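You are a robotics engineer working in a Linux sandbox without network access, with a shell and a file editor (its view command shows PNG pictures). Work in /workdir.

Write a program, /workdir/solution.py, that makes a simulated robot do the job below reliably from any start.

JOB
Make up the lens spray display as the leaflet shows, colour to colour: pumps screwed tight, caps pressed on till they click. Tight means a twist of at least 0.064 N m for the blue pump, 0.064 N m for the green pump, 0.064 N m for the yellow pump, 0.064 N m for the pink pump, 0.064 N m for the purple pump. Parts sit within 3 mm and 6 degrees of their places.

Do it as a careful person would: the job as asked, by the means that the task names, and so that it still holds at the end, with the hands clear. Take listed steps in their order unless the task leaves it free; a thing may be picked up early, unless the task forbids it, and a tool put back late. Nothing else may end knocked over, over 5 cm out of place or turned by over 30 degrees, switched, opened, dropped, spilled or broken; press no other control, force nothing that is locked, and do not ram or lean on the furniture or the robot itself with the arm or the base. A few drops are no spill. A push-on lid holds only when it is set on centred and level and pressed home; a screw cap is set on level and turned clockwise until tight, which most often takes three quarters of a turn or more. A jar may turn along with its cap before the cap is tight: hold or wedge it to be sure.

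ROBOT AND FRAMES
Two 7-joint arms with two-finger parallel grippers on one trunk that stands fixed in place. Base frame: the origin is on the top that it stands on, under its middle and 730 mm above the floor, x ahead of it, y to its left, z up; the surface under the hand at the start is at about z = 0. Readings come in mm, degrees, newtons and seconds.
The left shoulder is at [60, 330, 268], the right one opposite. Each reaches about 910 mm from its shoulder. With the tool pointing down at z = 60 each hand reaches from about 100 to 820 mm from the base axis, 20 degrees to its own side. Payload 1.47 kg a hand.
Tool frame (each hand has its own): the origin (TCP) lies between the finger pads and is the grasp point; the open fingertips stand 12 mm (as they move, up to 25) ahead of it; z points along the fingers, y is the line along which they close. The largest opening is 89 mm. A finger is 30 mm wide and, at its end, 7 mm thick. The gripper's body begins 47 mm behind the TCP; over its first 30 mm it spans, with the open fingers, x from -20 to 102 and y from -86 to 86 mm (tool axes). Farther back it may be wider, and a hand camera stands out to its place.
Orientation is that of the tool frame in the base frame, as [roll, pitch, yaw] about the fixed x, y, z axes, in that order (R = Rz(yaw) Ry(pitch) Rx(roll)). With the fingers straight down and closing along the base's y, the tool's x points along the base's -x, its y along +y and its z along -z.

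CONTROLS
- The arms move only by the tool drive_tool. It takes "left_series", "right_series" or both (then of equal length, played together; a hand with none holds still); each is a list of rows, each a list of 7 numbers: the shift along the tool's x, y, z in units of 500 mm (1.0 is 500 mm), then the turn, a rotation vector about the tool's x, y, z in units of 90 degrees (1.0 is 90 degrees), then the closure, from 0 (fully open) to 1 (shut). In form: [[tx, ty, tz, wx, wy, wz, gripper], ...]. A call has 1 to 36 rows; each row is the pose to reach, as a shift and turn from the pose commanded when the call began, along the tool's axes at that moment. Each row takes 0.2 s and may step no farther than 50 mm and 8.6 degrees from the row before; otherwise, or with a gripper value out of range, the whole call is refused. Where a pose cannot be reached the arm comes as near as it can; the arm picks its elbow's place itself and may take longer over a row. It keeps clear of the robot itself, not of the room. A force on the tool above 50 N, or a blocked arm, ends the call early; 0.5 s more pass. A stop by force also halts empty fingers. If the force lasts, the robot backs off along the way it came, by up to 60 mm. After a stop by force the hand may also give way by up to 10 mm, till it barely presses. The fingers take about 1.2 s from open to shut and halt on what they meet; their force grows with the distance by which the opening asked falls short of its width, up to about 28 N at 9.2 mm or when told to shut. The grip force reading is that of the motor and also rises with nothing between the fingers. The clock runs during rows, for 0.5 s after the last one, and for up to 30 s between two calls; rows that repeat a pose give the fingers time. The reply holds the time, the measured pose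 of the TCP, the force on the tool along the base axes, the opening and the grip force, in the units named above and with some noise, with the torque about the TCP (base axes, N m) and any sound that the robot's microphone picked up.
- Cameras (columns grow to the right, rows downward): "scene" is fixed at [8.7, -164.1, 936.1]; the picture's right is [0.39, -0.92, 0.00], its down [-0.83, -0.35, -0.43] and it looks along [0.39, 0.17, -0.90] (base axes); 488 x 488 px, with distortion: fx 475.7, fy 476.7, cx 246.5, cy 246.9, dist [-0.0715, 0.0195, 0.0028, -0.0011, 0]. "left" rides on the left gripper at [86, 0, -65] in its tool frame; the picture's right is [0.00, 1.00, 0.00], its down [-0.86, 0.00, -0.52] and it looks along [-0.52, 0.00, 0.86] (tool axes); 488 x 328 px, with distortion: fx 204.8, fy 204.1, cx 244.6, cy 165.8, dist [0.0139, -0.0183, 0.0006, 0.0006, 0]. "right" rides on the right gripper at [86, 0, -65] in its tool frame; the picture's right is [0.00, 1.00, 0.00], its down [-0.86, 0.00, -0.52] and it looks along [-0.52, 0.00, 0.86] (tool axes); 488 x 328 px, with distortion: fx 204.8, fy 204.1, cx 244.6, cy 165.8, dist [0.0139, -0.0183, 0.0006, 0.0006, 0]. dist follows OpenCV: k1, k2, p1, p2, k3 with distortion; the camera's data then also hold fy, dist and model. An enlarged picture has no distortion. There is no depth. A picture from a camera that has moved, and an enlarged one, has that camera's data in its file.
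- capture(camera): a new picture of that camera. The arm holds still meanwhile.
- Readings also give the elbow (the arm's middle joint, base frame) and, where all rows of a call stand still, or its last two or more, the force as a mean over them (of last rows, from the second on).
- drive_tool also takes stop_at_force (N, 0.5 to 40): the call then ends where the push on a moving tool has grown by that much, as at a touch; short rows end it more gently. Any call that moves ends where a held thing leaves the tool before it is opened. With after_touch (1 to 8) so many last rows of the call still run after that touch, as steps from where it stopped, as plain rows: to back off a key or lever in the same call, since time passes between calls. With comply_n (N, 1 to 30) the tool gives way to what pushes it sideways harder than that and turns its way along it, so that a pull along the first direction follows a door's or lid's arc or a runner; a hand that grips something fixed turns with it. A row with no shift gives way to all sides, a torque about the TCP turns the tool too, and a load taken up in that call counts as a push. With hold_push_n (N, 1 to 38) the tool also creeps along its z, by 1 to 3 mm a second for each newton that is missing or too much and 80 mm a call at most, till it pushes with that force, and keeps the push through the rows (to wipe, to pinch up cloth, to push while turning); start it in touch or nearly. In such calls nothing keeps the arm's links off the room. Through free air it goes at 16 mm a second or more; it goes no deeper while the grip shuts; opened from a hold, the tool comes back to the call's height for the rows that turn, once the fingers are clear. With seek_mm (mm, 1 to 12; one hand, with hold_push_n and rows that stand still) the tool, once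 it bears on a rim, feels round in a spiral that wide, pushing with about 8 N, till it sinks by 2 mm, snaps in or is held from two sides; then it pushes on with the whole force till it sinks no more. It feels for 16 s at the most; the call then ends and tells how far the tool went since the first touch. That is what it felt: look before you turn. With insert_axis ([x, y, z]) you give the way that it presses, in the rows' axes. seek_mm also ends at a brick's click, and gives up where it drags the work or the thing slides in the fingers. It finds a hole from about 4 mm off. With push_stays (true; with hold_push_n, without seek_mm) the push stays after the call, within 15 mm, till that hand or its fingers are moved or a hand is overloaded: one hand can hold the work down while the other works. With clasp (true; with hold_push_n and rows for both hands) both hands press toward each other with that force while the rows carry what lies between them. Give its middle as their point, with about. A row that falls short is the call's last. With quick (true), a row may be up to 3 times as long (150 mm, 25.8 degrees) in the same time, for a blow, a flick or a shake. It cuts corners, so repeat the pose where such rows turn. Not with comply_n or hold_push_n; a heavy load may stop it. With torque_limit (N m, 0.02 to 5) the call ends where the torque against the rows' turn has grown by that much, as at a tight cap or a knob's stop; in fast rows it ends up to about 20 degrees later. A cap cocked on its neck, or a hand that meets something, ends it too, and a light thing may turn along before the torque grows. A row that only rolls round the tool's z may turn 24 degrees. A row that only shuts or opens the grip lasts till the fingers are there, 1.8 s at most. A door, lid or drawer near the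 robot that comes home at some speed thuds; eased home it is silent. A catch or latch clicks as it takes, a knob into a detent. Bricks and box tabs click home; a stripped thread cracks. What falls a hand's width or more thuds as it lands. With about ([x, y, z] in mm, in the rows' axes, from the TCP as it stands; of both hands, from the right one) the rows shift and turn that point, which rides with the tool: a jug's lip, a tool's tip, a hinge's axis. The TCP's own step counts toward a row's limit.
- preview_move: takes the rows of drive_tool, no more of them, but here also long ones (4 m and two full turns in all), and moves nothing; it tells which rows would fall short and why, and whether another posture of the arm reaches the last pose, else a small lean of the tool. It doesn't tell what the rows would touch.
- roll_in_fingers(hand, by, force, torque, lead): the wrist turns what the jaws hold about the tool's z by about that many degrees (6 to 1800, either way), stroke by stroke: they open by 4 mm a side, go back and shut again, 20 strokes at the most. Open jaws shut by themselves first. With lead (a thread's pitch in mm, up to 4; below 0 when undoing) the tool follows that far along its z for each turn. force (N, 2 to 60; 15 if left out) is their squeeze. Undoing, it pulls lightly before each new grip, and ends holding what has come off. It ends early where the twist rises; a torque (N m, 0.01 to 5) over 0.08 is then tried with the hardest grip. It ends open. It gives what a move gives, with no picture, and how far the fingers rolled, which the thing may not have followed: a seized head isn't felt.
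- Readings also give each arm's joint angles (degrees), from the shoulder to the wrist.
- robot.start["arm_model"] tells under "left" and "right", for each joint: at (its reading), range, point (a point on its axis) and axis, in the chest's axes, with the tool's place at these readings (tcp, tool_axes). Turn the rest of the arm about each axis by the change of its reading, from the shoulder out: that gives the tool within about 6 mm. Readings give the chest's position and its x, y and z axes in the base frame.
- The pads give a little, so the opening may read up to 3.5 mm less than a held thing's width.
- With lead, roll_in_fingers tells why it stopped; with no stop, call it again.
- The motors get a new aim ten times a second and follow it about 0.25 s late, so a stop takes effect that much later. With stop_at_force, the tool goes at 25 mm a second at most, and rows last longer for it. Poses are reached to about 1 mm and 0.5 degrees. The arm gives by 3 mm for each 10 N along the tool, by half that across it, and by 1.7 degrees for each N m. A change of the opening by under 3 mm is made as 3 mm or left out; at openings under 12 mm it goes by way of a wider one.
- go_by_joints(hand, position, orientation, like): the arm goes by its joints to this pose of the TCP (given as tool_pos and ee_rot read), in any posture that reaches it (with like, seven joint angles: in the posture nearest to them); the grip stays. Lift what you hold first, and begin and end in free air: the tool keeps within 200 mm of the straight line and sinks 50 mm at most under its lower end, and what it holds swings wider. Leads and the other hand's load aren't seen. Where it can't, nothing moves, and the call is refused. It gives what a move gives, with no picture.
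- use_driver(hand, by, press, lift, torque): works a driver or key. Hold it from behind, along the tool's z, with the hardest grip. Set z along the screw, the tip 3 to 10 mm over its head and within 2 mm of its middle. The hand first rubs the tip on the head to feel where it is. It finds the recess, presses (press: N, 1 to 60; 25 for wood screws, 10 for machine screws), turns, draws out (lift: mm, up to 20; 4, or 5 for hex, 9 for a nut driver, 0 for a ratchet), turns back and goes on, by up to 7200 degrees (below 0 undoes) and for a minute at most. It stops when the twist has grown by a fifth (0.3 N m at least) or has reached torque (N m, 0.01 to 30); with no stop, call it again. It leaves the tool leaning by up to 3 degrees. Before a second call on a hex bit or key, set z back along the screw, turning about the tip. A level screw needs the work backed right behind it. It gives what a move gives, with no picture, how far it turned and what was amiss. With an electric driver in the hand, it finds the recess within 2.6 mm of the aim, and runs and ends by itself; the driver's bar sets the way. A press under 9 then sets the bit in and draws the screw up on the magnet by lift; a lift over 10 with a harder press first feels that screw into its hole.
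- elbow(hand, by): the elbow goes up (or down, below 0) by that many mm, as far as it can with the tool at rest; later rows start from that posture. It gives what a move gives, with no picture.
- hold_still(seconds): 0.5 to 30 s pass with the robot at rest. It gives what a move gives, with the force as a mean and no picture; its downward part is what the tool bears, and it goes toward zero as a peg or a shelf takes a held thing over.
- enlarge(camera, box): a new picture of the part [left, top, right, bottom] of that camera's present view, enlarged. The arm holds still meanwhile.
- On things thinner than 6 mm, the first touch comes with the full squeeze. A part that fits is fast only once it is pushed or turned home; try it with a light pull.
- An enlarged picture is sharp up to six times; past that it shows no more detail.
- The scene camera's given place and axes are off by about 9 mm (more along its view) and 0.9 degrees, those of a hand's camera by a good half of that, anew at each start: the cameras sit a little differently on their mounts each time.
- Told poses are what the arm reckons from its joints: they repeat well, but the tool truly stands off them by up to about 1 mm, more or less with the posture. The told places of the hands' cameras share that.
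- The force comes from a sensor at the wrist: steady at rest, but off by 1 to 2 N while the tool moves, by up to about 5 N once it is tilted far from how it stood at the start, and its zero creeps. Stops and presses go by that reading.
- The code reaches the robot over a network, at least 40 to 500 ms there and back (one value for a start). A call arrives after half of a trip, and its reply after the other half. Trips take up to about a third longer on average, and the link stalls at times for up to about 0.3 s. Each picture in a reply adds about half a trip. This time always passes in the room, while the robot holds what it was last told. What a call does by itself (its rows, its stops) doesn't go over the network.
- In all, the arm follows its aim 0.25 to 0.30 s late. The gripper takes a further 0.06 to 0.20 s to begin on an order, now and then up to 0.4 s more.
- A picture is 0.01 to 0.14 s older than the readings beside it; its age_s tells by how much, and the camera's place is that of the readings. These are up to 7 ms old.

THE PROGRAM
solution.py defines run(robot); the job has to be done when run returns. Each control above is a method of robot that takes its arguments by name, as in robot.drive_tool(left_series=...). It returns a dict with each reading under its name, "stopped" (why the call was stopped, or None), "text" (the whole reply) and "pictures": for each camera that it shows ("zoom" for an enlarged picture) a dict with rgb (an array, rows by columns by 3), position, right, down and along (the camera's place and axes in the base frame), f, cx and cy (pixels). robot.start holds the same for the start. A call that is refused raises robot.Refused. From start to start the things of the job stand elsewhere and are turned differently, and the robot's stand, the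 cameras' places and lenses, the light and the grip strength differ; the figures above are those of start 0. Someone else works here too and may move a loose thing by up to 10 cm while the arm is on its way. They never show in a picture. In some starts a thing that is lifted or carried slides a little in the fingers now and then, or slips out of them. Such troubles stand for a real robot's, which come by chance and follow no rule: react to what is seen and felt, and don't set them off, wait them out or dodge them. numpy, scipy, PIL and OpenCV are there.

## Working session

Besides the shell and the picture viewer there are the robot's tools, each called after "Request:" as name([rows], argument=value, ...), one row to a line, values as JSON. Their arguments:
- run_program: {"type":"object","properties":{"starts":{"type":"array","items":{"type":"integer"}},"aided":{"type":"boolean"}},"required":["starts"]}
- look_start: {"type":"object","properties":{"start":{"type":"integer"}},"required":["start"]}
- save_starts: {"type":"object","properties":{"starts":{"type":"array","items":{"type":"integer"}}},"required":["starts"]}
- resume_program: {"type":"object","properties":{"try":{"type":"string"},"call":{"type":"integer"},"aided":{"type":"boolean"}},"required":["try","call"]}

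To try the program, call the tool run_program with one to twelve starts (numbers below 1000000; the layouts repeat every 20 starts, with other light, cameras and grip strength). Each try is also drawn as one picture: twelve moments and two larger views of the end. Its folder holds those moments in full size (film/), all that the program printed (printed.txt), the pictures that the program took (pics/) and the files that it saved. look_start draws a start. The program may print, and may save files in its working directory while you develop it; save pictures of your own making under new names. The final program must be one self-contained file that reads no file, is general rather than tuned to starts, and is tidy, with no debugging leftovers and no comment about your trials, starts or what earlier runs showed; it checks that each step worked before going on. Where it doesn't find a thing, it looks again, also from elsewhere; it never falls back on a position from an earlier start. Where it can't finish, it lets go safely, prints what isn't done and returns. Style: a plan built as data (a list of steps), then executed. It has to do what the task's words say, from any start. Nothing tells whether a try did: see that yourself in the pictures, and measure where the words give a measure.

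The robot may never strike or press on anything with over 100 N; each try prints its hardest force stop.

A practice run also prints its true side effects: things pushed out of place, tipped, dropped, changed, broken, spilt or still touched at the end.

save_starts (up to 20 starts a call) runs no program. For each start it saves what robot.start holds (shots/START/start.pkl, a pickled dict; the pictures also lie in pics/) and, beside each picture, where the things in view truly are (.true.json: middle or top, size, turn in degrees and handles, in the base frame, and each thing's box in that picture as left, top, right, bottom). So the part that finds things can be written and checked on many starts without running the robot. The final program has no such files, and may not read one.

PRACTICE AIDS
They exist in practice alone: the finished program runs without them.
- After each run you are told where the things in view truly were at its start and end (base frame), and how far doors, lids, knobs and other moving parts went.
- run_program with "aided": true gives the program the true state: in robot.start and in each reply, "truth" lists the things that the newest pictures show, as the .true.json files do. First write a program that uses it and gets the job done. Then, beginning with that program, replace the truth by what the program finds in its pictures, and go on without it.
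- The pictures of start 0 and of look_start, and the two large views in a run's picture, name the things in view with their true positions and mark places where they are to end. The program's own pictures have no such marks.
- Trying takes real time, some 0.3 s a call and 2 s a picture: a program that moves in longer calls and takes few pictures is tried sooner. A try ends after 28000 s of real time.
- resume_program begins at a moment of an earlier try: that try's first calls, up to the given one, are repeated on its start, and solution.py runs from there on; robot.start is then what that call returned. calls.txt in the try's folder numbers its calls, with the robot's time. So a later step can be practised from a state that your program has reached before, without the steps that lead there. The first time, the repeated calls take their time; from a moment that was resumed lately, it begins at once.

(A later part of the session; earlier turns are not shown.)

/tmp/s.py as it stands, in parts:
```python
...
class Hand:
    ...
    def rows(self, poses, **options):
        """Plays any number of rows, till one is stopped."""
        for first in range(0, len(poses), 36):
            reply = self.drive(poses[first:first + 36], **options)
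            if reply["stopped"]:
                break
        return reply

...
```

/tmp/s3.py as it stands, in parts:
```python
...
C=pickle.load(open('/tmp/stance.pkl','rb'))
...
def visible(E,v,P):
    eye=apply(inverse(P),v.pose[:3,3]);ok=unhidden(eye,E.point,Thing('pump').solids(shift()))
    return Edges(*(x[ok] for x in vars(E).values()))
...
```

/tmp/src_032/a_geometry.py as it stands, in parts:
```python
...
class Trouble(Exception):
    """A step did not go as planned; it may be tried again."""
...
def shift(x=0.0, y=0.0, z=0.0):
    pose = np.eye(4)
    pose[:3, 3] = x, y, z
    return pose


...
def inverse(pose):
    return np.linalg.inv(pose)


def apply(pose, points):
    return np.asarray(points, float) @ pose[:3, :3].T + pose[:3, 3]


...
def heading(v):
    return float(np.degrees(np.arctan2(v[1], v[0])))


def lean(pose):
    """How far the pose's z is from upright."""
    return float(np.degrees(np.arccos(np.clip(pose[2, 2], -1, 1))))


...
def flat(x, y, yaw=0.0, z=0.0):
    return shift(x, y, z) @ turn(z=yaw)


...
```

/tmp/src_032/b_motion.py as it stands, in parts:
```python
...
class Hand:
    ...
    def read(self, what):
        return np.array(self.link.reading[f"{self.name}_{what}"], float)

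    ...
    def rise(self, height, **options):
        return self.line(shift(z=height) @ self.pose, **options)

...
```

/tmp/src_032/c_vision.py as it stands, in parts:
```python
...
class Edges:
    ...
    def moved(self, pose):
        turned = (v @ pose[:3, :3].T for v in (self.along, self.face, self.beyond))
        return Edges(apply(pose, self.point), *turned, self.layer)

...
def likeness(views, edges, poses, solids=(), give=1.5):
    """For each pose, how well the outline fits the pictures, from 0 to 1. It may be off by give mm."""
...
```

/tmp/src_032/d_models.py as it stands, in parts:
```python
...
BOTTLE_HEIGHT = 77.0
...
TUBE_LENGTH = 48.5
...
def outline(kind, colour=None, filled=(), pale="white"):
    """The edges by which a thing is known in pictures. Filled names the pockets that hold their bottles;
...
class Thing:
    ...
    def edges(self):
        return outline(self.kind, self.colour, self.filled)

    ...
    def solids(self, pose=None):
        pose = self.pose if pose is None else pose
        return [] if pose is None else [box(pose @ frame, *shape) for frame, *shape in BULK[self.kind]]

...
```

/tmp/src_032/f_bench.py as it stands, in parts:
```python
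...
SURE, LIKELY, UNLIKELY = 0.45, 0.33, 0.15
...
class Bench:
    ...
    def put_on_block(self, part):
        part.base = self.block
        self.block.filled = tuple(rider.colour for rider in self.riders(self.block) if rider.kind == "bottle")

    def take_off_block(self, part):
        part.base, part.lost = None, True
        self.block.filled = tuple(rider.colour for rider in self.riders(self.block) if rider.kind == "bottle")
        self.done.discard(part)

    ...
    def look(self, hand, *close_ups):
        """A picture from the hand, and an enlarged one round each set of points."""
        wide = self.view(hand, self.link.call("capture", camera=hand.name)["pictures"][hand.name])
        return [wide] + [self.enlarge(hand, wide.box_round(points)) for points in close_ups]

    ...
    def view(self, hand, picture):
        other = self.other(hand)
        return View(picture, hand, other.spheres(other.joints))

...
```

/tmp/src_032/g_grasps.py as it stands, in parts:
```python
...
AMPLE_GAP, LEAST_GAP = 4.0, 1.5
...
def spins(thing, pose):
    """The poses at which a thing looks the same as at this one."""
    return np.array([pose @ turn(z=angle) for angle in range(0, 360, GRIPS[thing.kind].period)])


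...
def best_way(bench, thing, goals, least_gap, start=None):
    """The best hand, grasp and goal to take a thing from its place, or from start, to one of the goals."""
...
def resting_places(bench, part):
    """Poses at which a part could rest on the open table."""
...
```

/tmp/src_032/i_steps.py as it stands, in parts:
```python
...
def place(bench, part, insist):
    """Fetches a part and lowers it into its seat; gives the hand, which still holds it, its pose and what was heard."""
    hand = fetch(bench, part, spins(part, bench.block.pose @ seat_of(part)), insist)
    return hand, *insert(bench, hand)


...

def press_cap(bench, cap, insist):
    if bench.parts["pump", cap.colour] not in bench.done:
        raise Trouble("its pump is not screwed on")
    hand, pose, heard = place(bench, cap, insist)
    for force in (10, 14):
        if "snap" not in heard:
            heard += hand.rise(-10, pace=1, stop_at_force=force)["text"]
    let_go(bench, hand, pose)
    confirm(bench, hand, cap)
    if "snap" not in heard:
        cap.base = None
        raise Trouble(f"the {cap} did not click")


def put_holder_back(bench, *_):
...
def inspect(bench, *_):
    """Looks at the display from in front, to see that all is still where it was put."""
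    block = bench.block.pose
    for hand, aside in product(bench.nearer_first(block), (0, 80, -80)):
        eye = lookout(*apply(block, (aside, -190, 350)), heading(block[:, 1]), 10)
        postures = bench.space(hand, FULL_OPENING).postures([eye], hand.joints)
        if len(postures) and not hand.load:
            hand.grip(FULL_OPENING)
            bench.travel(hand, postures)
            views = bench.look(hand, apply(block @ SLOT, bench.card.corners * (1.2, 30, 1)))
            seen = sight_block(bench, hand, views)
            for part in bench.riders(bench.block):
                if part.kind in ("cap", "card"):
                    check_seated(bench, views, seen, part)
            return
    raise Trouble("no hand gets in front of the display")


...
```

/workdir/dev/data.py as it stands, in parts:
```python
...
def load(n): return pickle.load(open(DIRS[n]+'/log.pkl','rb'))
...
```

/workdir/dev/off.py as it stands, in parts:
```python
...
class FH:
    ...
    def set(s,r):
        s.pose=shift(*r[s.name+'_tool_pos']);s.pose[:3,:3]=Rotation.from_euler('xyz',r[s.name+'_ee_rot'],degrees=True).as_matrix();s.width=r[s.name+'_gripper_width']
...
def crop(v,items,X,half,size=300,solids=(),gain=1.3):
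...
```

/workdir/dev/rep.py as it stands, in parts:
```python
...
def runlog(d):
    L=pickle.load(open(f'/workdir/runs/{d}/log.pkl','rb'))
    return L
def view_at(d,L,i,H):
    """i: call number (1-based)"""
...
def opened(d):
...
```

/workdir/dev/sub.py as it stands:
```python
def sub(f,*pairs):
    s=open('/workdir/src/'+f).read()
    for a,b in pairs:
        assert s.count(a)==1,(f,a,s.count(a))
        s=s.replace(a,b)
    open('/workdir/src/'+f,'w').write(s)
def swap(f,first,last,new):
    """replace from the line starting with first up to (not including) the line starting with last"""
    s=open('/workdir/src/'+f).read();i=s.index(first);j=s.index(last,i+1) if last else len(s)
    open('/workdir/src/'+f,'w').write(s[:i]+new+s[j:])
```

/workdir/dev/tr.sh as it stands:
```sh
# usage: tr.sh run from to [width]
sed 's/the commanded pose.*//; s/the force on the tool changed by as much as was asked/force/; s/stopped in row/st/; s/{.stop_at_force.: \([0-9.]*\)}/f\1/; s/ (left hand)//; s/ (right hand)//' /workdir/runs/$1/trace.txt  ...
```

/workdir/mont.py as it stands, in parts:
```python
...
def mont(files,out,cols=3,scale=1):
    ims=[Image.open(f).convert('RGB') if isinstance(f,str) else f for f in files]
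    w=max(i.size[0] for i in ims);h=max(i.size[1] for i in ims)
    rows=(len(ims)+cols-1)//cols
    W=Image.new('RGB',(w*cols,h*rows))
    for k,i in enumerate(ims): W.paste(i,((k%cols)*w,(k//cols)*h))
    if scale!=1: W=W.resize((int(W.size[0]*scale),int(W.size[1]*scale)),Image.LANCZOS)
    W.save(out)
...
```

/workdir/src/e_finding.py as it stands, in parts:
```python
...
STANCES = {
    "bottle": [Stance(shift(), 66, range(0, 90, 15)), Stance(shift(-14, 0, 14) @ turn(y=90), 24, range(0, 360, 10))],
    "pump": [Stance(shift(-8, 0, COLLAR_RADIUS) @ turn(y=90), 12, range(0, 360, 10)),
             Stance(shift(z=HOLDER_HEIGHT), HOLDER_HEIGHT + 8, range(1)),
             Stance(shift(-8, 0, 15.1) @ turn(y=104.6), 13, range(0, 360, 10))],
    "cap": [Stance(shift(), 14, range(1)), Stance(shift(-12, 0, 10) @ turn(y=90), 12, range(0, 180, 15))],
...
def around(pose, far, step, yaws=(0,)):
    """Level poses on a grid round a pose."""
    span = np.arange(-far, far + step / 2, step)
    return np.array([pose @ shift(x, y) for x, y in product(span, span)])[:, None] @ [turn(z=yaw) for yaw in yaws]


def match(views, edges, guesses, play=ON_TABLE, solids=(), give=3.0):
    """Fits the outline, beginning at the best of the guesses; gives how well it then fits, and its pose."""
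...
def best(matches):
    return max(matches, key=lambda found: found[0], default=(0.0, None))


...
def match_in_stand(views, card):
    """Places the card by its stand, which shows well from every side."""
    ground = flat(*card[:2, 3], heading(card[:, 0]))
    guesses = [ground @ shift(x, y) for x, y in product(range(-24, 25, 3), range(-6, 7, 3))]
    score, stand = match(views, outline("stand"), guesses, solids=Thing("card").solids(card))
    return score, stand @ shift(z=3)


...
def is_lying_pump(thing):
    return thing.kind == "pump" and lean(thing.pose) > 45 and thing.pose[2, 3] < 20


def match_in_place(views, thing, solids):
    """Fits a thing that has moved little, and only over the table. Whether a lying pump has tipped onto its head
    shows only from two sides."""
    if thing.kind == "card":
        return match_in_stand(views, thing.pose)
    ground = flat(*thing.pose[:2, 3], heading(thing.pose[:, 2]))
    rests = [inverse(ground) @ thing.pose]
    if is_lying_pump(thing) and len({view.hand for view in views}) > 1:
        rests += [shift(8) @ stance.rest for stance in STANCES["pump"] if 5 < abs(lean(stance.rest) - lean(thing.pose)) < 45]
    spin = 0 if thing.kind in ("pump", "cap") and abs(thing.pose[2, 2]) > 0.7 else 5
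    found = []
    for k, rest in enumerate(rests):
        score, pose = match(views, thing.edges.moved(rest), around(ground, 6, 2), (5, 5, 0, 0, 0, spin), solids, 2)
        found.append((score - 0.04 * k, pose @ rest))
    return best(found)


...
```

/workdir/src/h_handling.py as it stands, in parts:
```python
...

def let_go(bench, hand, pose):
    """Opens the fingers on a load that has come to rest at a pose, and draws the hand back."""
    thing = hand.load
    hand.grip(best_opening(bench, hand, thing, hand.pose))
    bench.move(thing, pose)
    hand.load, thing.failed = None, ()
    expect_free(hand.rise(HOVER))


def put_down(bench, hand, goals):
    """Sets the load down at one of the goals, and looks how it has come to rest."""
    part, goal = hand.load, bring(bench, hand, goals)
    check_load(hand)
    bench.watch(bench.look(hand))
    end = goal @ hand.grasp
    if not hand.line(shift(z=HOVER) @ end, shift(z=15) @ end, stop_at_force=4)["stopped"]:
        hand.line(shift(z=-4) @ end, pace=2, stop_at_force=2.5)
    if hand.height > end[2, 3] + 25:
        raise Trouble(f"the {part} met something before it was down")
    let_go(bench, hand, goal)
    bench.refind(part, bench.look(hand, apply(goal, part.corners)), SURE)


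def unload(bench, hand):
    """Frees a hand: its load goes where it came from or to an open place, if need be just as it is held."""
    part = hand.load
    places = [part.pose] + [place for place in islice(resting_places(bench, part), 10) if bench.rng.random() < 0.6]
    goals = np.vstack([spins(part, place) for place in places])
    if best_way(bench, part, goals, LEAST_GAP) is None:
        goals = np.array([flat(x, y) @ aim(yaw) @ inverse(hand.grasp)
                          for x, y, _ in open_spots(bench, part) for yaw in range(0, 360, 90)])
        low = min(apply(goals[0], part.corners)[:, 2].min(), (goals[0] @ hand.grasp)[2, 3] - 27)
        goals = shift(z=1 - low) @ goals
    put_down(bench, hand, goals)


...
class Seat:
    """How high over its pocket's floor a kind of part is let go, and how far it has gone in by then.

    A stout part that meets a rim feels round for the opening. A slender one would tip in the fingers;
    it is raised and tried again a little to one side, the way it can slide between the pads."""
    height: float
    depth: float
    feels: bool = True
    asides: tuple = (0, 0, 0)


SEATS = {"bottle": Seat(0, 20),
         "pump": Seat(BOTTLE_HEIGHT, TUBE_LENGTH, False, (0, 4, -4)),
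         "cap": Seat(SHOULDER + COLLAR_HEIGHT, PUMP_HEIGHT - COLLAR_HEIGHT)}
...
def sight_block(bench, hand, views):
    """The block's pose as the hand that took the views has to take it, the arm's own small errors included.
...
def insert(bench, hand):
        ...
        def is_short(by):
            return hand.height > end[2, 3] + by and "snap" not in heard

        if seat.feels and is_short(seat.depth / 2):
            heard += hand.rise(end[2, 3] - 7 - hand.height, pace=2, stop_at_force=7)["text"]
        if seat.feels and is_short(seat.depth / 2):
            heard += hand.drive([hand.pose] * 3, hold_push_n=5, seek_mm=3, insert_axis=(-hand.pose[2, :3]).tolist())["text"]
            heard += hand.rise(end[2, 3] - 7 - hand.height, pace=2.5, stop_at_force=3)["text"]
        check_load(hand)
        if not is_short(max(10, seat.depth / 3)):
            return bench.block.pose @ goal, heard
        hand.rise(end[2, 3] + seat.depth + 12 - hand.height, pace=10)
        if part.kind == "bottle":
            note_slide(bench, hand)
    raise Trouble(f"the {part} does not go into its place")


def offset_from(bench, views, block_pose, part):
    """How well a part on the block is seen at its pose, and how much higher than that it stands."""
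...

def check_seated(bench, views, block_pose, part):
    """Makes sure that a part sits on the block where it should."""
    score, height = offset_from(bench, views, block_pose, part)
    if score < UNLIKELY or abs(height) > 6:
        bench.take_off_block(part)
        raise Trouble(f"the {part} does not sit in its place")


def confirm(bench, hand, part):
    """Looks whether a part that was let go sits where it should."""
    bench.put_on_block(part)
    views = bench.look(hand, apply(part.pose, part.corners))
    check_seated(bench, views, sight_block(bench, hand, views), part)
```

View /tmp/m.png

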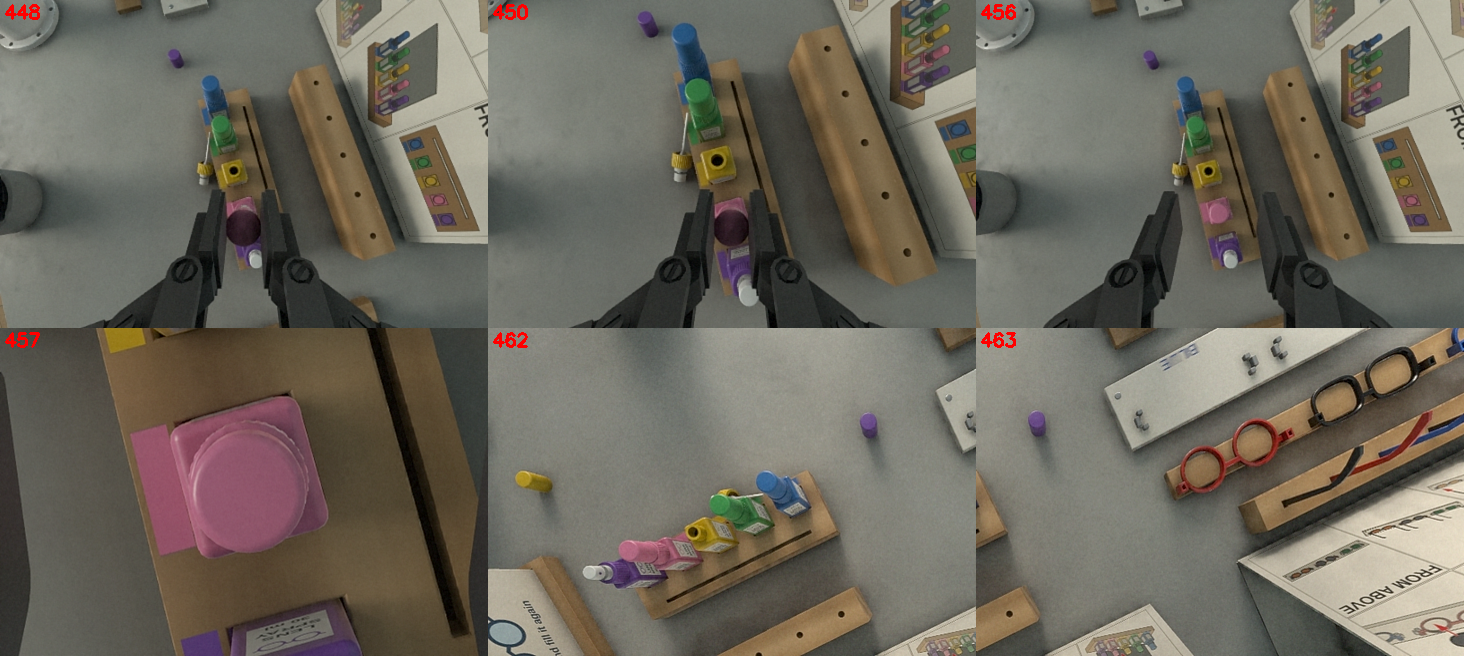

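```bash
cd /workdir; cat > /tmp/st.py <<'E'
exec(open('/workdir/dev/rep.py').read())
import re
for d in sorted(os.listdir('/workdir/runs')):
    if d[:3] not in sys.argv[1:] or not os.path.exists(f'/workdir/runs/{d}/log.pkl'): continue
    L=runlog(d);step={}
    cur=None;S=[]
    for l in open(f'/workdir/runs/{d}/trace.txt'):
        m=re.match(r'\s*(\d+)\s+\S+ STEP (.*)',l)
        if m:S.append((int(m[1]),m[2]))
    out={'pump':[],'cap':[],'bottle':[]};last=None
    for i,(a,k,r) in enumerate(L):
        if isinstance(r,str):continue
        if a=='drive_tool' and k.get('stop_at_force')==3:
            name=[s for j,s in S if j<=i+1][-1];n='left' if 'left_series' in k else 'right'
            h=FH(n);h.set(last);rows=np.array(k[n+'_series']);end=apply(h.pose,rows[-1,:3]*500)[2]+7
            for kind in out:
                if kind in name: out[kind].append(round(r[n+'_tool_pos'][2]-end,1))
        if 'left_tool_pos' in r:last=r
    print(d[4:],'pump',*out['pump'],'| cap',*out['cap'],'| bot',*out['bottle'])
E
python3 /tmp/st.py 030 031 033; grep -h "did not click\|does not sit" runs/03[0-3]_*/trace.txt | cut -c12-100 | sort | uniq -c; grep -h " offset .* cap" runs/033_*/trace.txt | awk '{print $6,$7}' | sort -n | head -12 | tr '\n' ';'
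```

```text
start52 pump -5.2 -0.8 -5.5 -5.2 -5.7 | cap 0.8 1.5 0.9 1.9 0.7 | bot 19.6 0.3 17.7 19.0 -0.8 -0.2 18.5 -0.2
start53 pump -4.2 -3.7 -4.5 -5.9 -4.6 | cap 2.2 1.9 1.5 1.1 0.6 | bot 18.1 0.4 -0.2 20.6 2.1 -0.6
start54 pump -0.5 -5.7 -5.2 -4.5 -5.0 | cap 1.5 1.3 1.0 2.5 2.1 | bot 19.0 0.3 2.6 18.1 -0.1 22.1
start55 pump -4.9 -4.4 -3.5 -3.6 -4.5 | cap 2.4 2.7 15.2 14.4 14.4 14.6 14.2 14.3 | bot 18.3 0.2 0.3 0.1 -0.1
start56 pump -6.4 -0.6 -4.9 46.7 -1.8 47.1 49.2 57.7 58.1 -3.7 | cap 1.4 1.9 2.0 2.1 0.8 | bot 19.3 0.7 19.8 0.5 18.9 -0.1 18.5
start57 pump -1.4 0.0 -3.8 -4.3 -5.1 | cap 1.8 1.8 2.0 0.9 1.3 | bot 0.7 0.4 3.7 -0.2 19.0 0.0
start58 pump -5.3 -4.0 -4.7 -5.4 -4.9 | cap 1.9 2.4 1.8 1.9 2.4 | bot 19.6 0.6 18.5 18.0 19.0 0.4 19.7 0.3
start59 pump -4.5 -5.0 1.5 -4.2 -5.3 | cap 0.5 1.1 1.6 1.6 1.2 | bot -0.3 20.8 1.1 19.1 -0.2 18.1 0.2
start60 pump -4.7 -4.1 -4.8 -5.4 -4.6 | cap 1.7 1.6 1.4 2.4 1.6 | bot 0.9 20.3 0.8 18.9 20.2 1.1 0.9
start61 pump 47.3 41.0 18.7 16.6 -3.8 -4.2 -4.5 -3.7 -4.5 | cap 1.5 1.7 2.6 0.2 2.0 | bot 21.4 1.8 -0.8 23.6 5.1 -0.0
start62 pump -4.1 -4.9 -1.0 -5.2 -1.3 | cap 0.8 -0.7 15.4 0.5 1.3 | bot 0.1 0.7 20.2 1.0 -0.2 2.5
start63 pump -4.5 0.1 -5.5 -4.9 -4.4 | cap 2.7 2.9 2.5 1.8 1.9 | bot 1.0 2.6 -0.1 -0.6 19.4 0.3
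start53 pump | cap | bot
start55 pump | cap | bot
start56 pump | cap | bot
start62 pump | cap | bot
start64 pump | cap | bot
start65 pump | cap | bot
start66 pump | cap | bot
start67 pump | cap | bot
start68 pump | cap | bot
start69 pump | cap | bot
start70 pump | cap | bot
start71 pump | cap | bot
start72 pump -4.4 -4.1 -5.5 -3.8 -4.0 | cap 2.2 18.4 -1.2 1.6 1.6 | bot 0.5 19.1 0.5 18.6 -0.1 -0.2 3.9
start73 pump -4.4 -4.7 -5.0 -5.6 -0.1 | cap 2.0 14.9 1.4 1.3 2.0 | bot 1.1 18.9 19.6 0.3 19.1 0.2
start74 pump -3.2 -5.3 -3.7 -5.6 -5.9 | cap 1.3 1.4 0.8 1.2 1.4 | bot 18.7 -0.1 1.8 0.0 18.6 19.0 -0.2
start75 pump -4.2 -4.9 -5.0 -4.8 -4.7 | cap 1.9 1.5 2.1 1.7 2.2 | bot 0.9 17.9 1.0 0.5 20.0 0.1
start76 pump -4.9 -2.3 -4.7 -4.3 -5.5 | cap 1.8 1.4 2.0 1.6 1.8 | bot 0.9 19.1 0.1 0.0 0.3 1.8
start77 pump -0.7 -4.4 -5.0 -4.9 35.1 35.9 35.0 9.6 | cap 0.9 1.1 2.2 2.1 18.9 18.5 18.2 17.5 16.9 -2.2 18.1 -0.6 -0.9 19.5 19.4 19.0 18.5 18.7 18.6 | bot -0.2 1.1 18.0 -0.3 18.1 18.7
start78 pump -4.2 -5.3 -4.1 -4.3 -4.6 | cap 2.1 2.5 2.3 1.2 17.1 | bot 19.4 0.4 18.8 0.0 19.0 0.3 18.8 0.2 -0.2
start79 pump -4.8 -4.4 -0.3 -5.4 -4.5 | cap 1.2 1.7 2.1 1.9 1.7 | bot 19.2 -0.1 19.0 -0.3 -0.3 18.8 0.3 -0.4
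start80 pump -3.9 -4.3 -5.8 -5.2 -5.2 | cap 1.6 1.4 2.4 1.8 1.8 | bot 0.5 1.0 0.4 0.3 19.3 0.4
start81 pump -5.3 -4.5 -4.5 -4.2 -4.7 | cap 2.7 2.3 2.2 1.8 2.1 | bot 19.7 1.1 1.2 0.3 0.9 18.3
start82 pump -4.9 46.8 -1.1 -4.7 -3.8 -5.0 | cap 2.3 -0.7 1.4 1.9 1.1 | bot 19.7 19.4 0.5 19.4 0.6 18.5 22.1
start83 pump -3.3 -4.9 -4.4 -4.2 -4.5 | cap 1.9 1.8 2.5 2.1 2.1 | bot 22.3 -0.2 0.1 4.2 0.2
     12  !! inspect : the card does not sit in its place
      3  !! press cap (pink cap) : the pink cap did not click
      1  !! press cap (pink cap) : the pink cap does not sit in its place
0.28 10.07;0.46 1.78;0.48 -1.46;0.48 1.33;0.54 -0.47;0.54 -0.50;0.55 -0.05;0.55 -0.15;0.55 -0.91;0.55 0.83;0.56 -1.27;0.56 0.07;
```

```bash
cd /workdir; cat src/b_motion.py | sed -n 150,302p
```

```text
                parts = np.r_[0, 0, 0, 1, 1, 1, rng.random(24)][:, None]
                seeds = start + (goal - start) * parts + rng.normal(0, 1, (30, 7)) * spread
                poses = arm.tool(seeds)
                poses[:, 2, 3] = np.maximum(poses[:, 2, 3], ends_height := arm.tool(ends)[:, 2, 3].min())
                poses[:, 2, 3] += np.tile([40, 100, 190], 10) * (poses[:, 2, 3] < ends_height + 250)
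                if upright is not None:
                    for pose in poses:
                        right = Rotation.align_vectors([0, 0, 1], pose[:3, :3] @ upright)[0]
                        pose[:3, :3] = right.as_matrix() @ pose[:3, :3]
                more, reached = arm.solve(poses, seeds, rounds=12)
                nodes = np.vstack([nodes, more[reached & clear(more)]])
            for _ in range(40):
                path = self.shortest(nodes, known)
                if path is None:
                    break
                for i, j in zip(path, path[1:]):
                    if (i, j) not in known:
                        known[i, j] = known[j, i] = free(nodes[i], nodes[j])
                if all(known[edge] for edge in zip(path, path[1:])):
                    return nodes[path]
        return None

    @staticmethod
    def shortest(nodes, known):
        """The shortest way from node 0 to node 1 over edges not known to be blocked."""
        cost = norm((nodes[:, None] - nodes) * (1, 1, 1, 1, 0.7, 0.7, 0.4)) + 25
        for edge, is_free in known.items():
            cost[edge] = cost[edge] * 0.8 if is_free else np.inf
        total = np.r_[0, np.full(len(nodes) - 1, np.inf)]
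        came = np.zeros(len(nodes), int)
        for _ in range(5):
            offer = total[:, None] + cost
            came = np.where(offer.min(0) < total, offer.argmin(0), came)
            total = np.minimum(total, offer.min(0))
        if not np.isfinite(total[1]):
            return None
        path = [1]
        while path[0]:
            path.insert(0, came[path[0]])
        return path


# ---------------------------------------------------------------- moving

class Link:
    """The line to the robot; it keeps the newest readings."""

    def __init__(self, robot):
        self.robot, self.reading = robot, robot.start

    def call(self, control, **arguments):
        try:
            reply = getattr(self.robot, control)(**arguments)
        except self.robot.Refused as why:
            raise Trouble(f"{control} was refused: {why}") from None
        if "left_tool_pos" in reply:
            self.reading = reply
        return reply


class Hand:
    """One arm with its gripper and camera: readings and plain moves."""

    def __init__(self, link, name):
        start = link.robot.start
        chest = shift(*start["chest position"])
        chest[:3, :3] = np.transpose(start["chest axes"])
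        self.link, self.name = link, name
        self.arm = Arm(start["arm_model"][name], chest)
        self.closure = float(np.clip(1 - self.width / FULL_OPENING, 0, 1))
        self.mount = None       # the camera's pose in the tool frame
        self.cast = None        # the camera's colour cast
        self.parking = None     # the posture in which the arm is out of the way
        self.load = None        # the thing in the fingers
        self.grasp = None       # the tool's pose in that thing's frame

    def read(self, what):
        return np.array(self.link.reading[f"{self.name}_{what}"], float)

    @property
    def pose(self):
        pose = shift(*self.read("tool_pos"))
        pose[:3, :3] = Rotation.from_euler("xyz", self.read("ee_rot"), degrees=True).as_matrix()
        return pose

    @property
    def height(self):
        return float(self.read("tool_pos")[2])

    @property
    def load_pose(self):
        return self.pose @ inverse(self.grasp)

    @property
    def joints(self):
        return self.read("joint angles")

    @property
    def width(self):
        return float(self.read("gripper_width"))

    def spheres(self, joints):
        centres, tool = self.arm.spheres(joints[None])
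        hand = hand_spheres(round(self.width))
        hand = hand[(hand[:, 3] > 8) | (np.arange(len(hand)) % 5 == 0)]
        return np.r_[np.c_[centres[0], LINK_SPHERES[:, 4]], np.c_[apply(tool[0], hand[:, :3]), hand[:, 3] + 4]]

    def play(self, shifts, turns, **options):
        rows = np.c_[np.divide(shifts, 500), np.divide(turns, 90), np.full(len(shifts), self.closure)]
        return self.link.call("drive_tool", **{f"{self.name}_series": rows.round(6).tolist()}, **options)

    def drive(self, poses, **options):
        """Plays any number of poses as rows, till one is stopped."""
        for first in range(0, len(poses), 36):
            steps = inverse(self.pose) @ np.array(poses[first:first + 36])
            reply = self.play(steps[:, :3, 3], rotvec(steps), **options)
            if reply["stopped"]:
                return reply
        short = "out of reach" in reply["text"] and differ(self.pose, poses[-1], 2, 2)
        return {**reply, "stopped": f"the {self.name} arm cannot get there" if short else None}

    def roll(self, angle, pace, **options):
        """Turns about the tool's z, at most pace degrees a row."""
        turns = np.linspace((0, 0, 0), (0, 0, angle), int(abs(angle) / pace) + 2)[1:]
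        return self.play(np.zeros_like(turns), turns, **options)

    def line(self, *goals, pace=30.0, turn_pace=7.0, **options):
        """Goes straight through the goals, at most pace mm and turn_pace degrees a row."""
        poses = []
        for a, b in zip((self.pose, *goals), goals):
            step = inverse(a) @ b
            count = int(max(norm(step[:3, 3]) / pace, norm(rotvec(step)) / turn_pace)) + 1
            poses += [between(a, b, k / count) for k in range(1, count + 1)]
        return self.drive(poses, **options)

    def rise(self, height, **options):
        return self.line(shift(z=height) @ self.pose, **options)

    def grip(self, width):
        self.closure = float(np.clip(1 - width / FULL_OPENING, 0, 1))
        return self.drive([self.pose])

    def swing(self, joints):
        """Goes to a posture by the joints; where that is refused, by rows along the same way."""
        pose = self.arm.tool(joints[None])[0]
        try:
            return self.link.call("go_by_joints", hand=self.name, position=pose[:3, 3].tolist(),
                                  orientation=roll_pitch_yaw(pose), like=joints.tolist())
        except Trouble:
            way = self.arm.tool(np.linspace(self.joints, joints, 200))
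            steps = inverse(way[:-1]) @ way[1:]
            rows = np.cumsum(np.maximum(norm(steps[:, :3, 3]) / 30, norm(rotvec(steps)) / 6))
            return self.drive([*way[1:][np.diff(rows.astype(int), prepend=0) > 0], pose])
```

```bash
cd /workdir; cat > /tmp/s4.py <<'E'
exec(open('/tmp/s3.py').read().split("if __name__")[0])
print(C[0].keys())
ims=[]
for key in [('033_start80',310),('030_start55',309),('030_start55',220),('033_start83',217),('033_start77',328),('033_start77',365)]:
    c=[c for c in C if (c['d'],c['i'])==key][0];E=outline('pump',c['col'])
    for v in c['V']:
        for s,P in c['P']:
            ims.append(crop(v,[(visible(E,v,P),P)],apply(P,(0,0,-7)),50,250))
mont(ims,'/tmp/m.png',4)
E
python3 /tmp/s4.py; sh dev/tr.sh 033_start80 300 322 150
```

```text
dict_keys(['d', 'i', 'col', 't', 'P', 'V'])
 301  573.6   refind purple pump 0.72 4 [  3.8  -1.1   0.3  -6.4 -14.6  -0.8]  
 301  573.6 !! fit pump (purple pump) : the purple pump is not where it was
 301  573.6 recover
 302  576.0 STEP fit pump (purple pump) 3
 302  576.0 TAKE purple pump left lean 15 90 at [ 273.7 -233.4   11.4]
 310  585.8   refind purple pump 0.60 4 [ 0.  -1.2 -1.1 -0.5 -0.  -0. ]  
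 311  591.5     l drive f5 [ 267.7 -245.8   31.7] w 38.80 F [0.1 0.  0.3] M [0.01, 0.04, 0.0] []
 312  593.0   gripped 22.40 [-0.1  0.  -0.3 -0.   0.   0. ]
 317  600.3   refind block 0.61 1 [ 1.3 -1.6  0.   0.   0.  -0. ]  
 317  600.3   sight [-0.1  0.1  0.   0.1  0.1  0. ]
 318  603.2     l drive f4 [ 325.7 -158.2  155.8] w 22.40 F [0.  0.2 0.3] M [0.01, 0.07, -0.04] []
 320  603.2   refind block 0.71 2 [-0.3  0.3 -0.   0.   0.  -0.4]  
 320  603.2   sight [-0.1  0.1 -0.2  0.1  0.   0.1]
 321  610.3     l drive f3 [ 325.6 -158.4   92.1] w 22.40 F [-0.1  0.7  1.3] M [0.06, 0.09, -0.04] ["st 28: force; 
```

View /tmp/m.png

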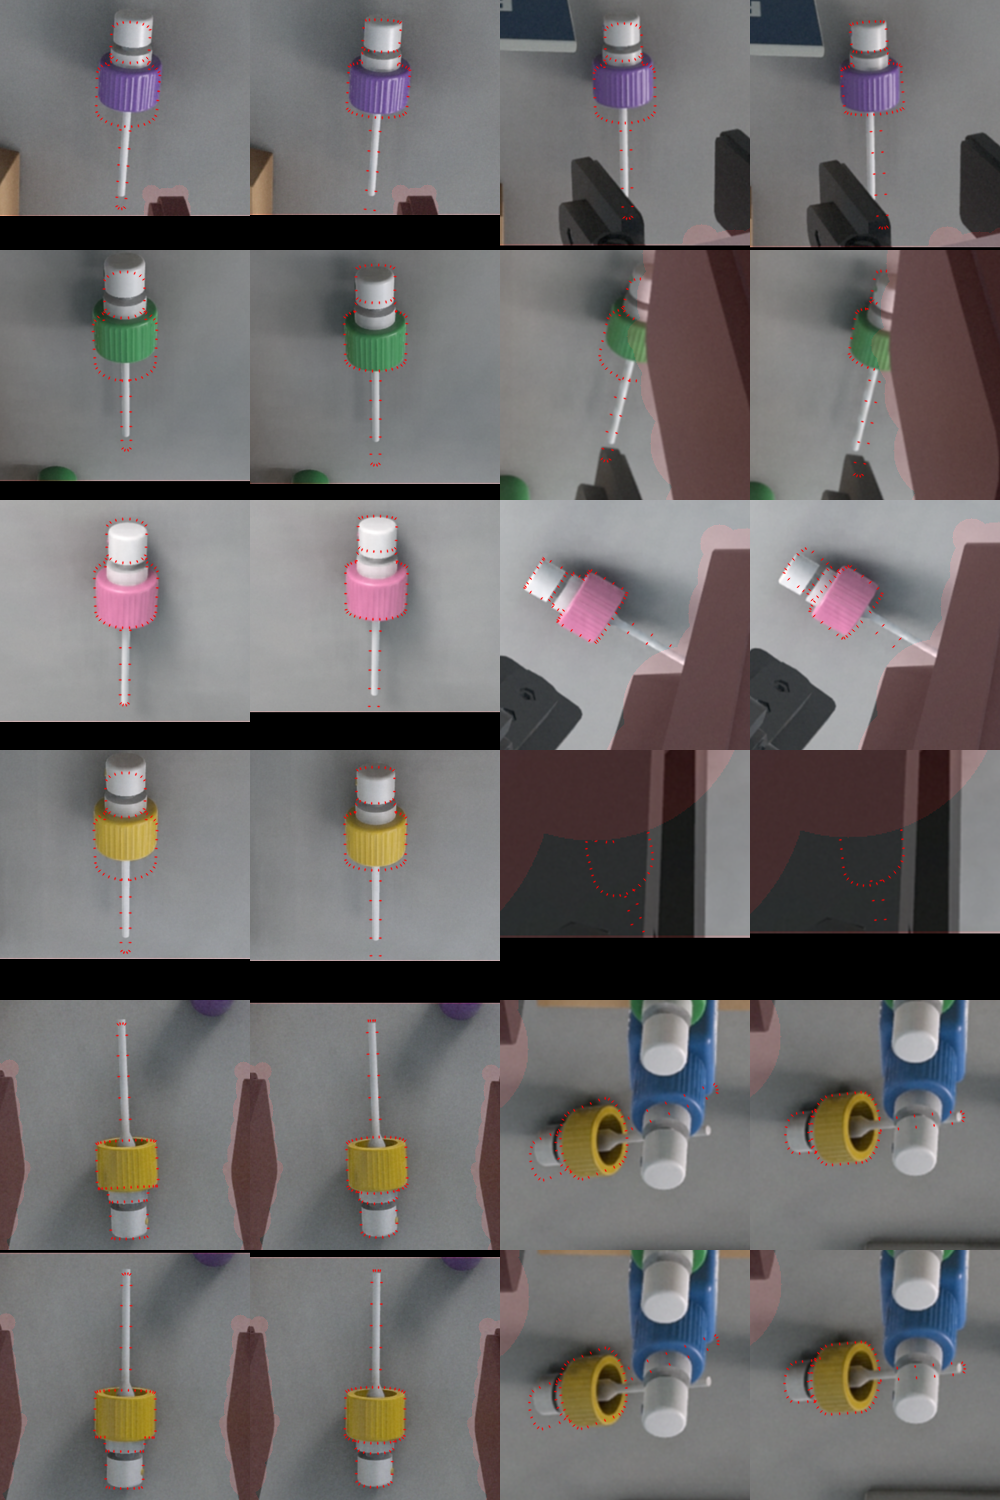

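```bash
cd /workdir; grep -l "stance.pkl" /tmp/*.py; cat $(grep -l "pickle.dump.*stance.pkl" /tmp/*.py)
```

```text
/tmp/s2.py
/tmp/s3.py
exec(open('/workdir/dev/rep.py').read())
import re,copy
from multiprocessing import Pool
def one(d):
    L,H,blk=opened(d);tr=open(f'/workdir/runs/{d}/trace.txt').read().split('\n');out=[];at=None
    for k,l in enumerate(tr):
        m=re.search(r'TAKE (\w+) pump.* at \[(.*)\]',l)
        if m: at=np.array(m.group(2).split(),float)
        m=re.match(r' *(\d+) .*refind (\w+) pump ([\d.]+) 4 \[([^\]]*)\]',l)
        if m and at is not None and 'LOST' not in l:
            i=int(m.group(1));col=m.group(2)
            if abs(np.array(m.group(4).split(),float)[:3]).max()>10: continue
            V=[view_at(d,L,j,H) for j in range(i-4,i)]
            t=next((v.truth[col+' pump'] for v in V if col+' pump' in v.truth),None)
            P=[]
            for st in (STANCES['pump'][0],STANCES['pump'][2]):
                E=outline('pump',col).moved(st.rest)
                if not P:
                    G=around(flat(*at[:2]),14,2,range(0,360,6));s,p=match(V,E,G,(5,5,0,0,0,5),(),2);g=p
                s,p=match(V,E,around(g,6,2),(5,5,0,0,0,5),(),2);P.append((s,p@st.rest))
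            out.append(dict(d=d,i=i,col=col,t=t,P=P,V=[dict(vars(v),hand=dict(vars(v.hand))) for v in V[1::2]]))
    return out
if __name__=='__main__':
    D=[os.path.basename(x) for x in sorted(glob.glob('/workdir/runs/03[03]_*'))]
    with Pool(4) as p: C=sum(p.map(one,D),[])
    pickle.dump(C,open('/tmp/stance.pkl','wb'));print(len(C))
    for c in C:
        if (c['t'] and c['t']['tilt']>95) or c['P'][1][0]>c['P'][0][0]-.08: print(c['d'],c['i'],c['col'],c['t'] and c['t']['tilt'],[round(s,2) for s,_ in c['P']])
```

```bash
cd /workdir; cat > /tmp/e1.py <<'E'
exec(open('/workdir/dev/sub.py').read())
sub('e_finding.py',('''def match_in_place(views, thing, solids):
    """Fits a thing that has moved little, and only over the table. Whether a lying pump has tipped onto its head
    shows only from two sides."""
    if thing.kind == "card":
        return match_in_stand(views, thing.pose)
    ground = flat(*thing.pose[:2, 3], heading(thing.pose[:, 2]))
    rests = [inverse(ground) @ thing.pose]
    if is_lying_pump(thing) and len({view.hand for view in views}) > 1:
        rests += [shift(8) @ stance.rest for stance in STANCES["pump"] if 5 < abs(lean(stance.rest) - lean(thing.pose)) < 45]
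    spin = 0 if thing.kind in ("pump", "cap") and abs(thing.pose[2, 2]) > 0.7 else 5
    found = []
    for k, rest in enumerate(rests):
        score, pose = match(views, thing.edges.moved(rest), around(ground, 6, 2), (5, 5, 0, 0, 0, spin), solids, 2)
        found.append((score - 0.04 * k, pose @ rest))
    return best(found)
''','''def match_nearby(views, thing, pose, solids):
    """Fits a thing near a pose, from which it can have moved only over the table."""
    ground = flat(*pose[:2, 3], heading(pose[:, 2]))
    rest = inverse(ground) @ pose
    spin = 0 if thing.kind in ("pump", "cap") and abs(pose[2, 2]) > 0.7 else 5
    score, ground = match(views, thing.edges.moved(rest), around(ground, 6, 2), (5, 5, 0, 0, 0, spin), solids, 2)
    return score, ground @ rest


def match_lying_pump(views, pump, solids):
    """Fits a pump as lying flat and as tipped onto its head. Only the finest edges tell the two apart."""
    def sharpness(pose):
        hiders = [*solids, *pump.solids(pose)]
        return sum(likeness([view], pump.edges, pose[None], hiders, 0.5)[0] for view in views if not view.wide)

    ground = flat(*pump.pose[:2, 3], heading(pump.pose[:, 2]))
    found = [match_nearby(views, pump, ground @ shift(along) @ stance.rest, solids)
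             for stance in STANCES["pump"][::2] for along in (4, 12)]
    return max(found, key=lambda match: sharpness(match[1]) - 0.06 * (lean(match[1]) > 95))


def match_in_place(views, thing, solids):
    """Fits a thing that has moved little."""
    if thing.kind == "card":
        return match_in_stand(views, thing.pose)
    if is_lying_pump(thing) and len({view.hand for view in views}) > 1:
        return match_lying_pump(views, thing, solids)
    return match_nearby(views, thing, thing.pose, solids)
'''))
E
python3 /tmp/e1.py; cat > /tmp/s5.py <<'E'
exec(open('/workdir/dev/rep.py').read())
from multiprocessing import Pool
C=pickle.load(open('/tmp/stance.pkl','rb'))
TIP={('030_start56',410),('030_start61',322),('033_start77',328),('033_start77',365),('033_start75',326)}
def one(d):
    L,H,blk=opened(d);out=[]
    for c in C:
        if c['d']!=d: continue
        V=[view_at(d,L,j,H) for j in range(c['i']-4,c['i'])];t0=time.time()
        pump=Thing('pump',c['col'],c['P'][1][1])
        ground = flat(*pump.pose[:2, 3], heading(pump.pose[:, 2]))
        F=[match_nearby(V, pump, ground @ shift(along) @ stance.rest, []) for stance in STANCES["pump"][::2] for along in (4, 12)]
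        S=np.array([[likeness([v], pump.edges, p[None], pump.solids(p), 0.5)[0] for v in V[1::2]] for _,p in F])
        out.append((d,c['i'],(d,c['i']) in TIP,S,[s for s,_ in F],time.time()-t0,[p for _,p in F]))
    return out
if __name__=='__main__':
    with Pool(2) as p: R=sum(p.map(one,sorted({c['d'] for c in C})),[])
    pickle.dump(R,open('/tmp/s5.pkl','wb'))
    m=np.array([r[3].sum(1)[2:].max()-r[3].sum(1)[:2].max() for r in R])
    for k in np.argsort(-m)[:14]: print(R[k][:3],round(m[k],2),R[k][3].ravel(),np.array(R[k][4]))
    print('median',np.median(m),'time',np.mean([r[5] for r in R]))
    print('second start helps',sum(abs(r[3].sum(1)[0]-r[3].sum(1)[1])>.1 for r in R),len(R))
E
time python3 /tmp/s5.py
```

```text
('033_start75', 326, True) 0.58 [0.46 0.08 0.46 0.08 0.7  0.42 0.7  0.42] [0.32 0.32 0.7  0.7 ]
('033_start77', 328, True) 0.45 [0.5  0.37 0.5  0.37 0.79 0.54 0.79 0.54] [0.66 0.66 0.66 0.66]
('033_start77', 365, True) 0.4 [0.55 0.33 0.55 0.33 0.8  0.49 0.8  0.49] [0.66 0.66 0.68 0.68]
('030_start61', 322, True) 0.27 [0.41 0.15 0.43 0.06 0.33 0.12 0.65 0.17] [0.5  0.39 0.45 0.48]
('030_start56', 410, True) 0.15 [0.36 0.   0.47 0.   0.62 0.   0.62 0.  ] [0.6  0.48 0.58 0.58]
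('030_start62', 216, False) 0.05 [0.67 0.09 0.67 0.09 0.42 0.38 0.42 0.38] [0.62 0.62 0.48 0.48]
('030_start60', 220, False) -0.01 [0.64 0.05 0.64 0.05 0.43 0.25 0.43 0.25] [0.54 0.54 0.55 0.55]
('030_start54', 132, False) -0.03 [0.69 0.04 0.69 0.04 0.51 0.19 0.51 0.19] [0.55 0.55 0.49 0.49]
('033_start79', 313, False) -0.04 [0.52 0.   0.52 0.   0.47 0.   0.47 0.  ] [0.66 0.66 0.63 0.63]
('030_start57', 218, False) -0.08 [0.57 0.05 0.57 0.05 0.44 0.1  0.44 0.1 ] [0.52 0.52 0.47 0.47]
('033_start72', 270, False) -0.11 [0.38 0.03 0.38 0.03 0.3  0.   0.3  0.  ] [0.37 0.37 0.36 0.36]
('033_start76', 312, False) -0.11 [0.8  0.08 0.8  0.08 0.55 0.21 0.55 0.21] [0.6  0.6  0.58 0.58]
('033_start73', 130, False) -0.12 [ 0.62 -0.04  0.62 -0.04  0.44  0.01  0.44  0.01] [0.33 0.33 0.31 0.31]
('033_start78', 138, False) -0.13 [0.6  0.2  0.6  0.2  0.58 0.09 0.58 0.09] [0.63 0.63 0.45 0.45]
median -0.327629601233115 time 0.08432722439731125
second start helps 4 137
real	0m25.066s
user	0m36.892s
sys	0m2.592s
```

```bash
cd /workdir; cat > /tmp/e2.py <<'E'
exec(open('/workdir/dev/sub.py').read())
sub('e_finding.py',('''    return max(found, key=lambda match: sharpness(match[1]) - 0.06 * (lean(match[1]) > 95))''',
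'''    return found[np.argmax([sharpness(pose) - 0.09 * (lean(pose) > 95) for _, pose in found])]'''))
sub('h_handling.py',
('''    if hand.height > end[2, 3] + 25:
        raise Trouble(f"the {part} met something before it was down")''',
'''    if hand.height > end[2, 3] + 25:
        part.pose = None
        raise Trouble(f"the {part} met something before it was down")'''),
('''    places = [part.pose] + [place for place in islice(resting_places(bench, part), 10) if bench.rng.random() < 0.6]
    goals = np.vstack([spins(part, place) for place in places])
    if best_way(bench, part, goals, LEAST_GAP) is None:''',
'''    places = [part.pose] + [place for place in islice(resting_places(bench, part), 10) if bench.rng.random() < 0.6]
    goals = np.reshape([spins(part, place) for place in places if place is not None], (-1, 4, 4))
    if not len(goals) or best_way(bench, part, goals, LEAST_GAP) is None:'''),
('''    """How high over its pocket's floor a kind of part is let go, and how far it has gone in by then.
''','''    """How high over its pocket's floor a kind of part is let go, how far it has gone in by then, and by how much
    it may stop short of that.
'''),
('''    depth: float
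    feels: bool = True''','''    depth: float
    slack: float = 10.0
    feels: bool = True'''),
('Seat(BOTTLE_HEIGHT, TUBE_LENGTH, False, (0, 4, -4))','Seat(BOTTLE_HEIGHT, TUBE_LENGTH, 4.5, False, (0, 4, -4))'),
('is_short(max(10, seat.depth / 3))','is_short(seat.slack)'),
('''def check_seated(bench, views, block_pose, part):
    """Makes sure that a part sits on the block where it should."""
    score, height = offset_from(bench, views, block_pose, part)
    if score < UNLIKELY or abs(height) > 6:
        bench.take_off_block(part)
        raise Trouble(f"the {part} does not sit in its place")


def confirm(bench, hand, part):
    """Looks whether a part that was let go sits where it should."""
    bench.put_on_block(part)
    views = bench.look(hand, apply(part.pose, part.corners))
    check_seated(bench, views, sight_block(bench, hand, views), part)
''','''def is_seated(bench, views, block_pose, part):
    """Whether a part is seen to sit on the block where it should."""
    score, height = offset_from(bench, views, block_pose, part)
    return score > UNLIKELY and abs(height) < 6
'''))
sub('i_steps.py',
('''    let_go(bench, hand, pose)
    confirm(bench, hand, bottle)
''','''    let_go(bench, hand, pose)
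    bench.put_on_block(bottle)
    views = bench.look(hand, apply(bottle.pose, bottle.corners))
    if not is_seated(bench, views, sight_block(bench, hand, views), bottle):
        bench.take_off_block(bottle)
        raise Trouble(f"the {bottle} does not sit in its pocket")
'''),
('''def press_cap(bench, cap, insist):
    if bench.parts["pump", cap.colour] not in bench.done:
        raise Trouble("its pump is not screwed on")
    hand, pose, heard = place(bench, cap, insist)
    for force in (10, 14):
        if "snap" not in heard:
            heard += hand.rise(-10, pace=1, stop_at_force=force)["text"]
    let_go(bench, hand, pose)
    confirm(bench, hand, cap)
    if "snap" not in heard:
        cap.base = None
        raise Trouble(f"the {cap} did not click")
''','''def press_cap(bench, cap, insist):
    """Presses a cap on till it clicks. From then on it is never taken again, as that would lift its bottle."""
    if bench.parts["pump", cap.colour] not in bench.done:
        raise Trouble("its pump is not screwed on")
    hand, pose, heard = place(bench, cap, insist)
    for force in (10, 14, 20):
        if "snap" not in heard:
            heard += hand.rise(-10, pace=1, stop_at_force=force)["text"]
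    if "snap" not in heard:
        raise Trouble(f"the {cap} does not click")
    bench.put_on_block(cap)
    bench.done.add(cap)
    let_go(bench, hand, pose)
'''),
('''                if part.kind in ("cap", "card"):
                    check_seated(bench, views, seen, part)
''','''                if part.kind in ("cap", "card") and not is_seated(bench, views, seen, part):
                    raise Trouble(f"the {part} is not seen in its place")
'''))
E
python3 /tmp/e2.py; grep -l "has left the fingers" runs/*/trace.txt | tr '\n' ' '; echo; grep -h "thud" runs/02[5-9]_*/trace.txt runs/03*/trace.txt | cut -c1-60 | head -20; grep -c "" /dev/null; grep -h " offset .* cap" runs/033_*/trace.txt | awk '{print $7}' | sort -n | sed -n '1,3p;$p' | tr '\n' ' '; grep -h "!!" runs/033_*/trace.txt | cut -c13-120 | sed 's/blue\|green\|yellow\|pink\|purple/X/g' | sort | uniq -c | sort -rn
```

```text
 147  286.9     l drive {} [299.4  86.1 113.8] w 47.20 F [-0
 208  433.5     l drive {} [329.3 326.6 321. ] w 47.30 F [-0
 242  493.1     r drive {} [ 330.  -326.4  320.9] w 32.00 F 
 298  611.5     r drive {} [ 329.9 -326.7  321.1] w 31.60 F 
 299  613.8     l go_by {} [330.1 326.8 321.4] w 38.80 F [-0
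 348  717.4     r drive {} [ 330.7 -326.7  320.7] w 88.70 F 
 451  966.7     r drive {} [343.1 -56.9 204.1] w 31.60 F [ 1
 345  754.8     r drive {} [ 330.2 -326.7  321.2] w 34.80 F 
 508 1208.1     l drive {} [330.3 326.6 321.1] w 31.90 F [-0
 210  397.8     l drive {} [319.5 118.6 205. ] w 46.80 F [ 0
 407  793.8     r drive {} [ 330.5 -326.5  320.8] w 88.80 F 
 462  963.4     r drive {} [ 330.4 -326.3  320.8] w 31.50 F 
 373  790.9     r drive {} [ 329.5 -326.6  320.9] w 46.80 F 
 391  823.4     l drive {} [330.7 326.9 321.3] w 31.90 F [ 1
 499 1097.9     l drive {} [330.2 326.6 321.1] w 88.80 F [ 1
 252  478.2     l drive {} [261.  130.1 204.1] w 68.00 F [ 0
 729 1578.4     r drive {} [ 330.  -326.6  321. ] w 46.90 F 
 730 1581.0     l go_by {} [330.2 326.4 321.7] w 46.90 F [-0
 170  382.6     l drive {} [347.9  89.4 203.2] w 35.20 F [ 0
 250  556.7     r drive {} [325.4  -7.8 204.9] w 47.20 F [-0
0
-1.74 -1.56 -1.46 10.07      12 !! fit pump (X pump) : the X pump is hard to get at
      5 !! press cap (X cap) : its pump is not screwed on
      5 !! fit pump (X pump) : no hand can get at the X pump
      3 !! press cap (X cap) : the fingers did not shut on the X cap as they should
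      3 !! press cap (X cap) : the X cap did not click
      2 !! fit pump (X pump) : the fingers did not shut on the X pump as they should
      2 !! fit pump (X pump) : the X pump is not where it was
      1 !! slot card (card) : stopped in row 4 (right hand): the held thing left the tool; the commanded pose is now
      1 !! press cap (X cap) : the X cap is not where it was
      1 !! press cap (X cap) : the X cap does not sit in its place
      1 !! press cap (X cap) : the X cap does not go into its place
      1 !! fit pump (X pump) : the X pump is not on its bottle
      1 !! fit pump (X pump) : the X pump does not go into its place
```

```bash
cd /workdir; grep -H "held thing left" runs/03[0-3]*/trace.txt | grep '!!' | cut -c1-130; grep -H "thud" runs/033*/trace.txt | sed 's/F \[.*M//' | cut -c6-150
```

```text
runs/033_start72/trace.txt: 520  991.2 !! slot card (card) : stopped in row 4 (right hand): the held thing left the tool; the comm
```

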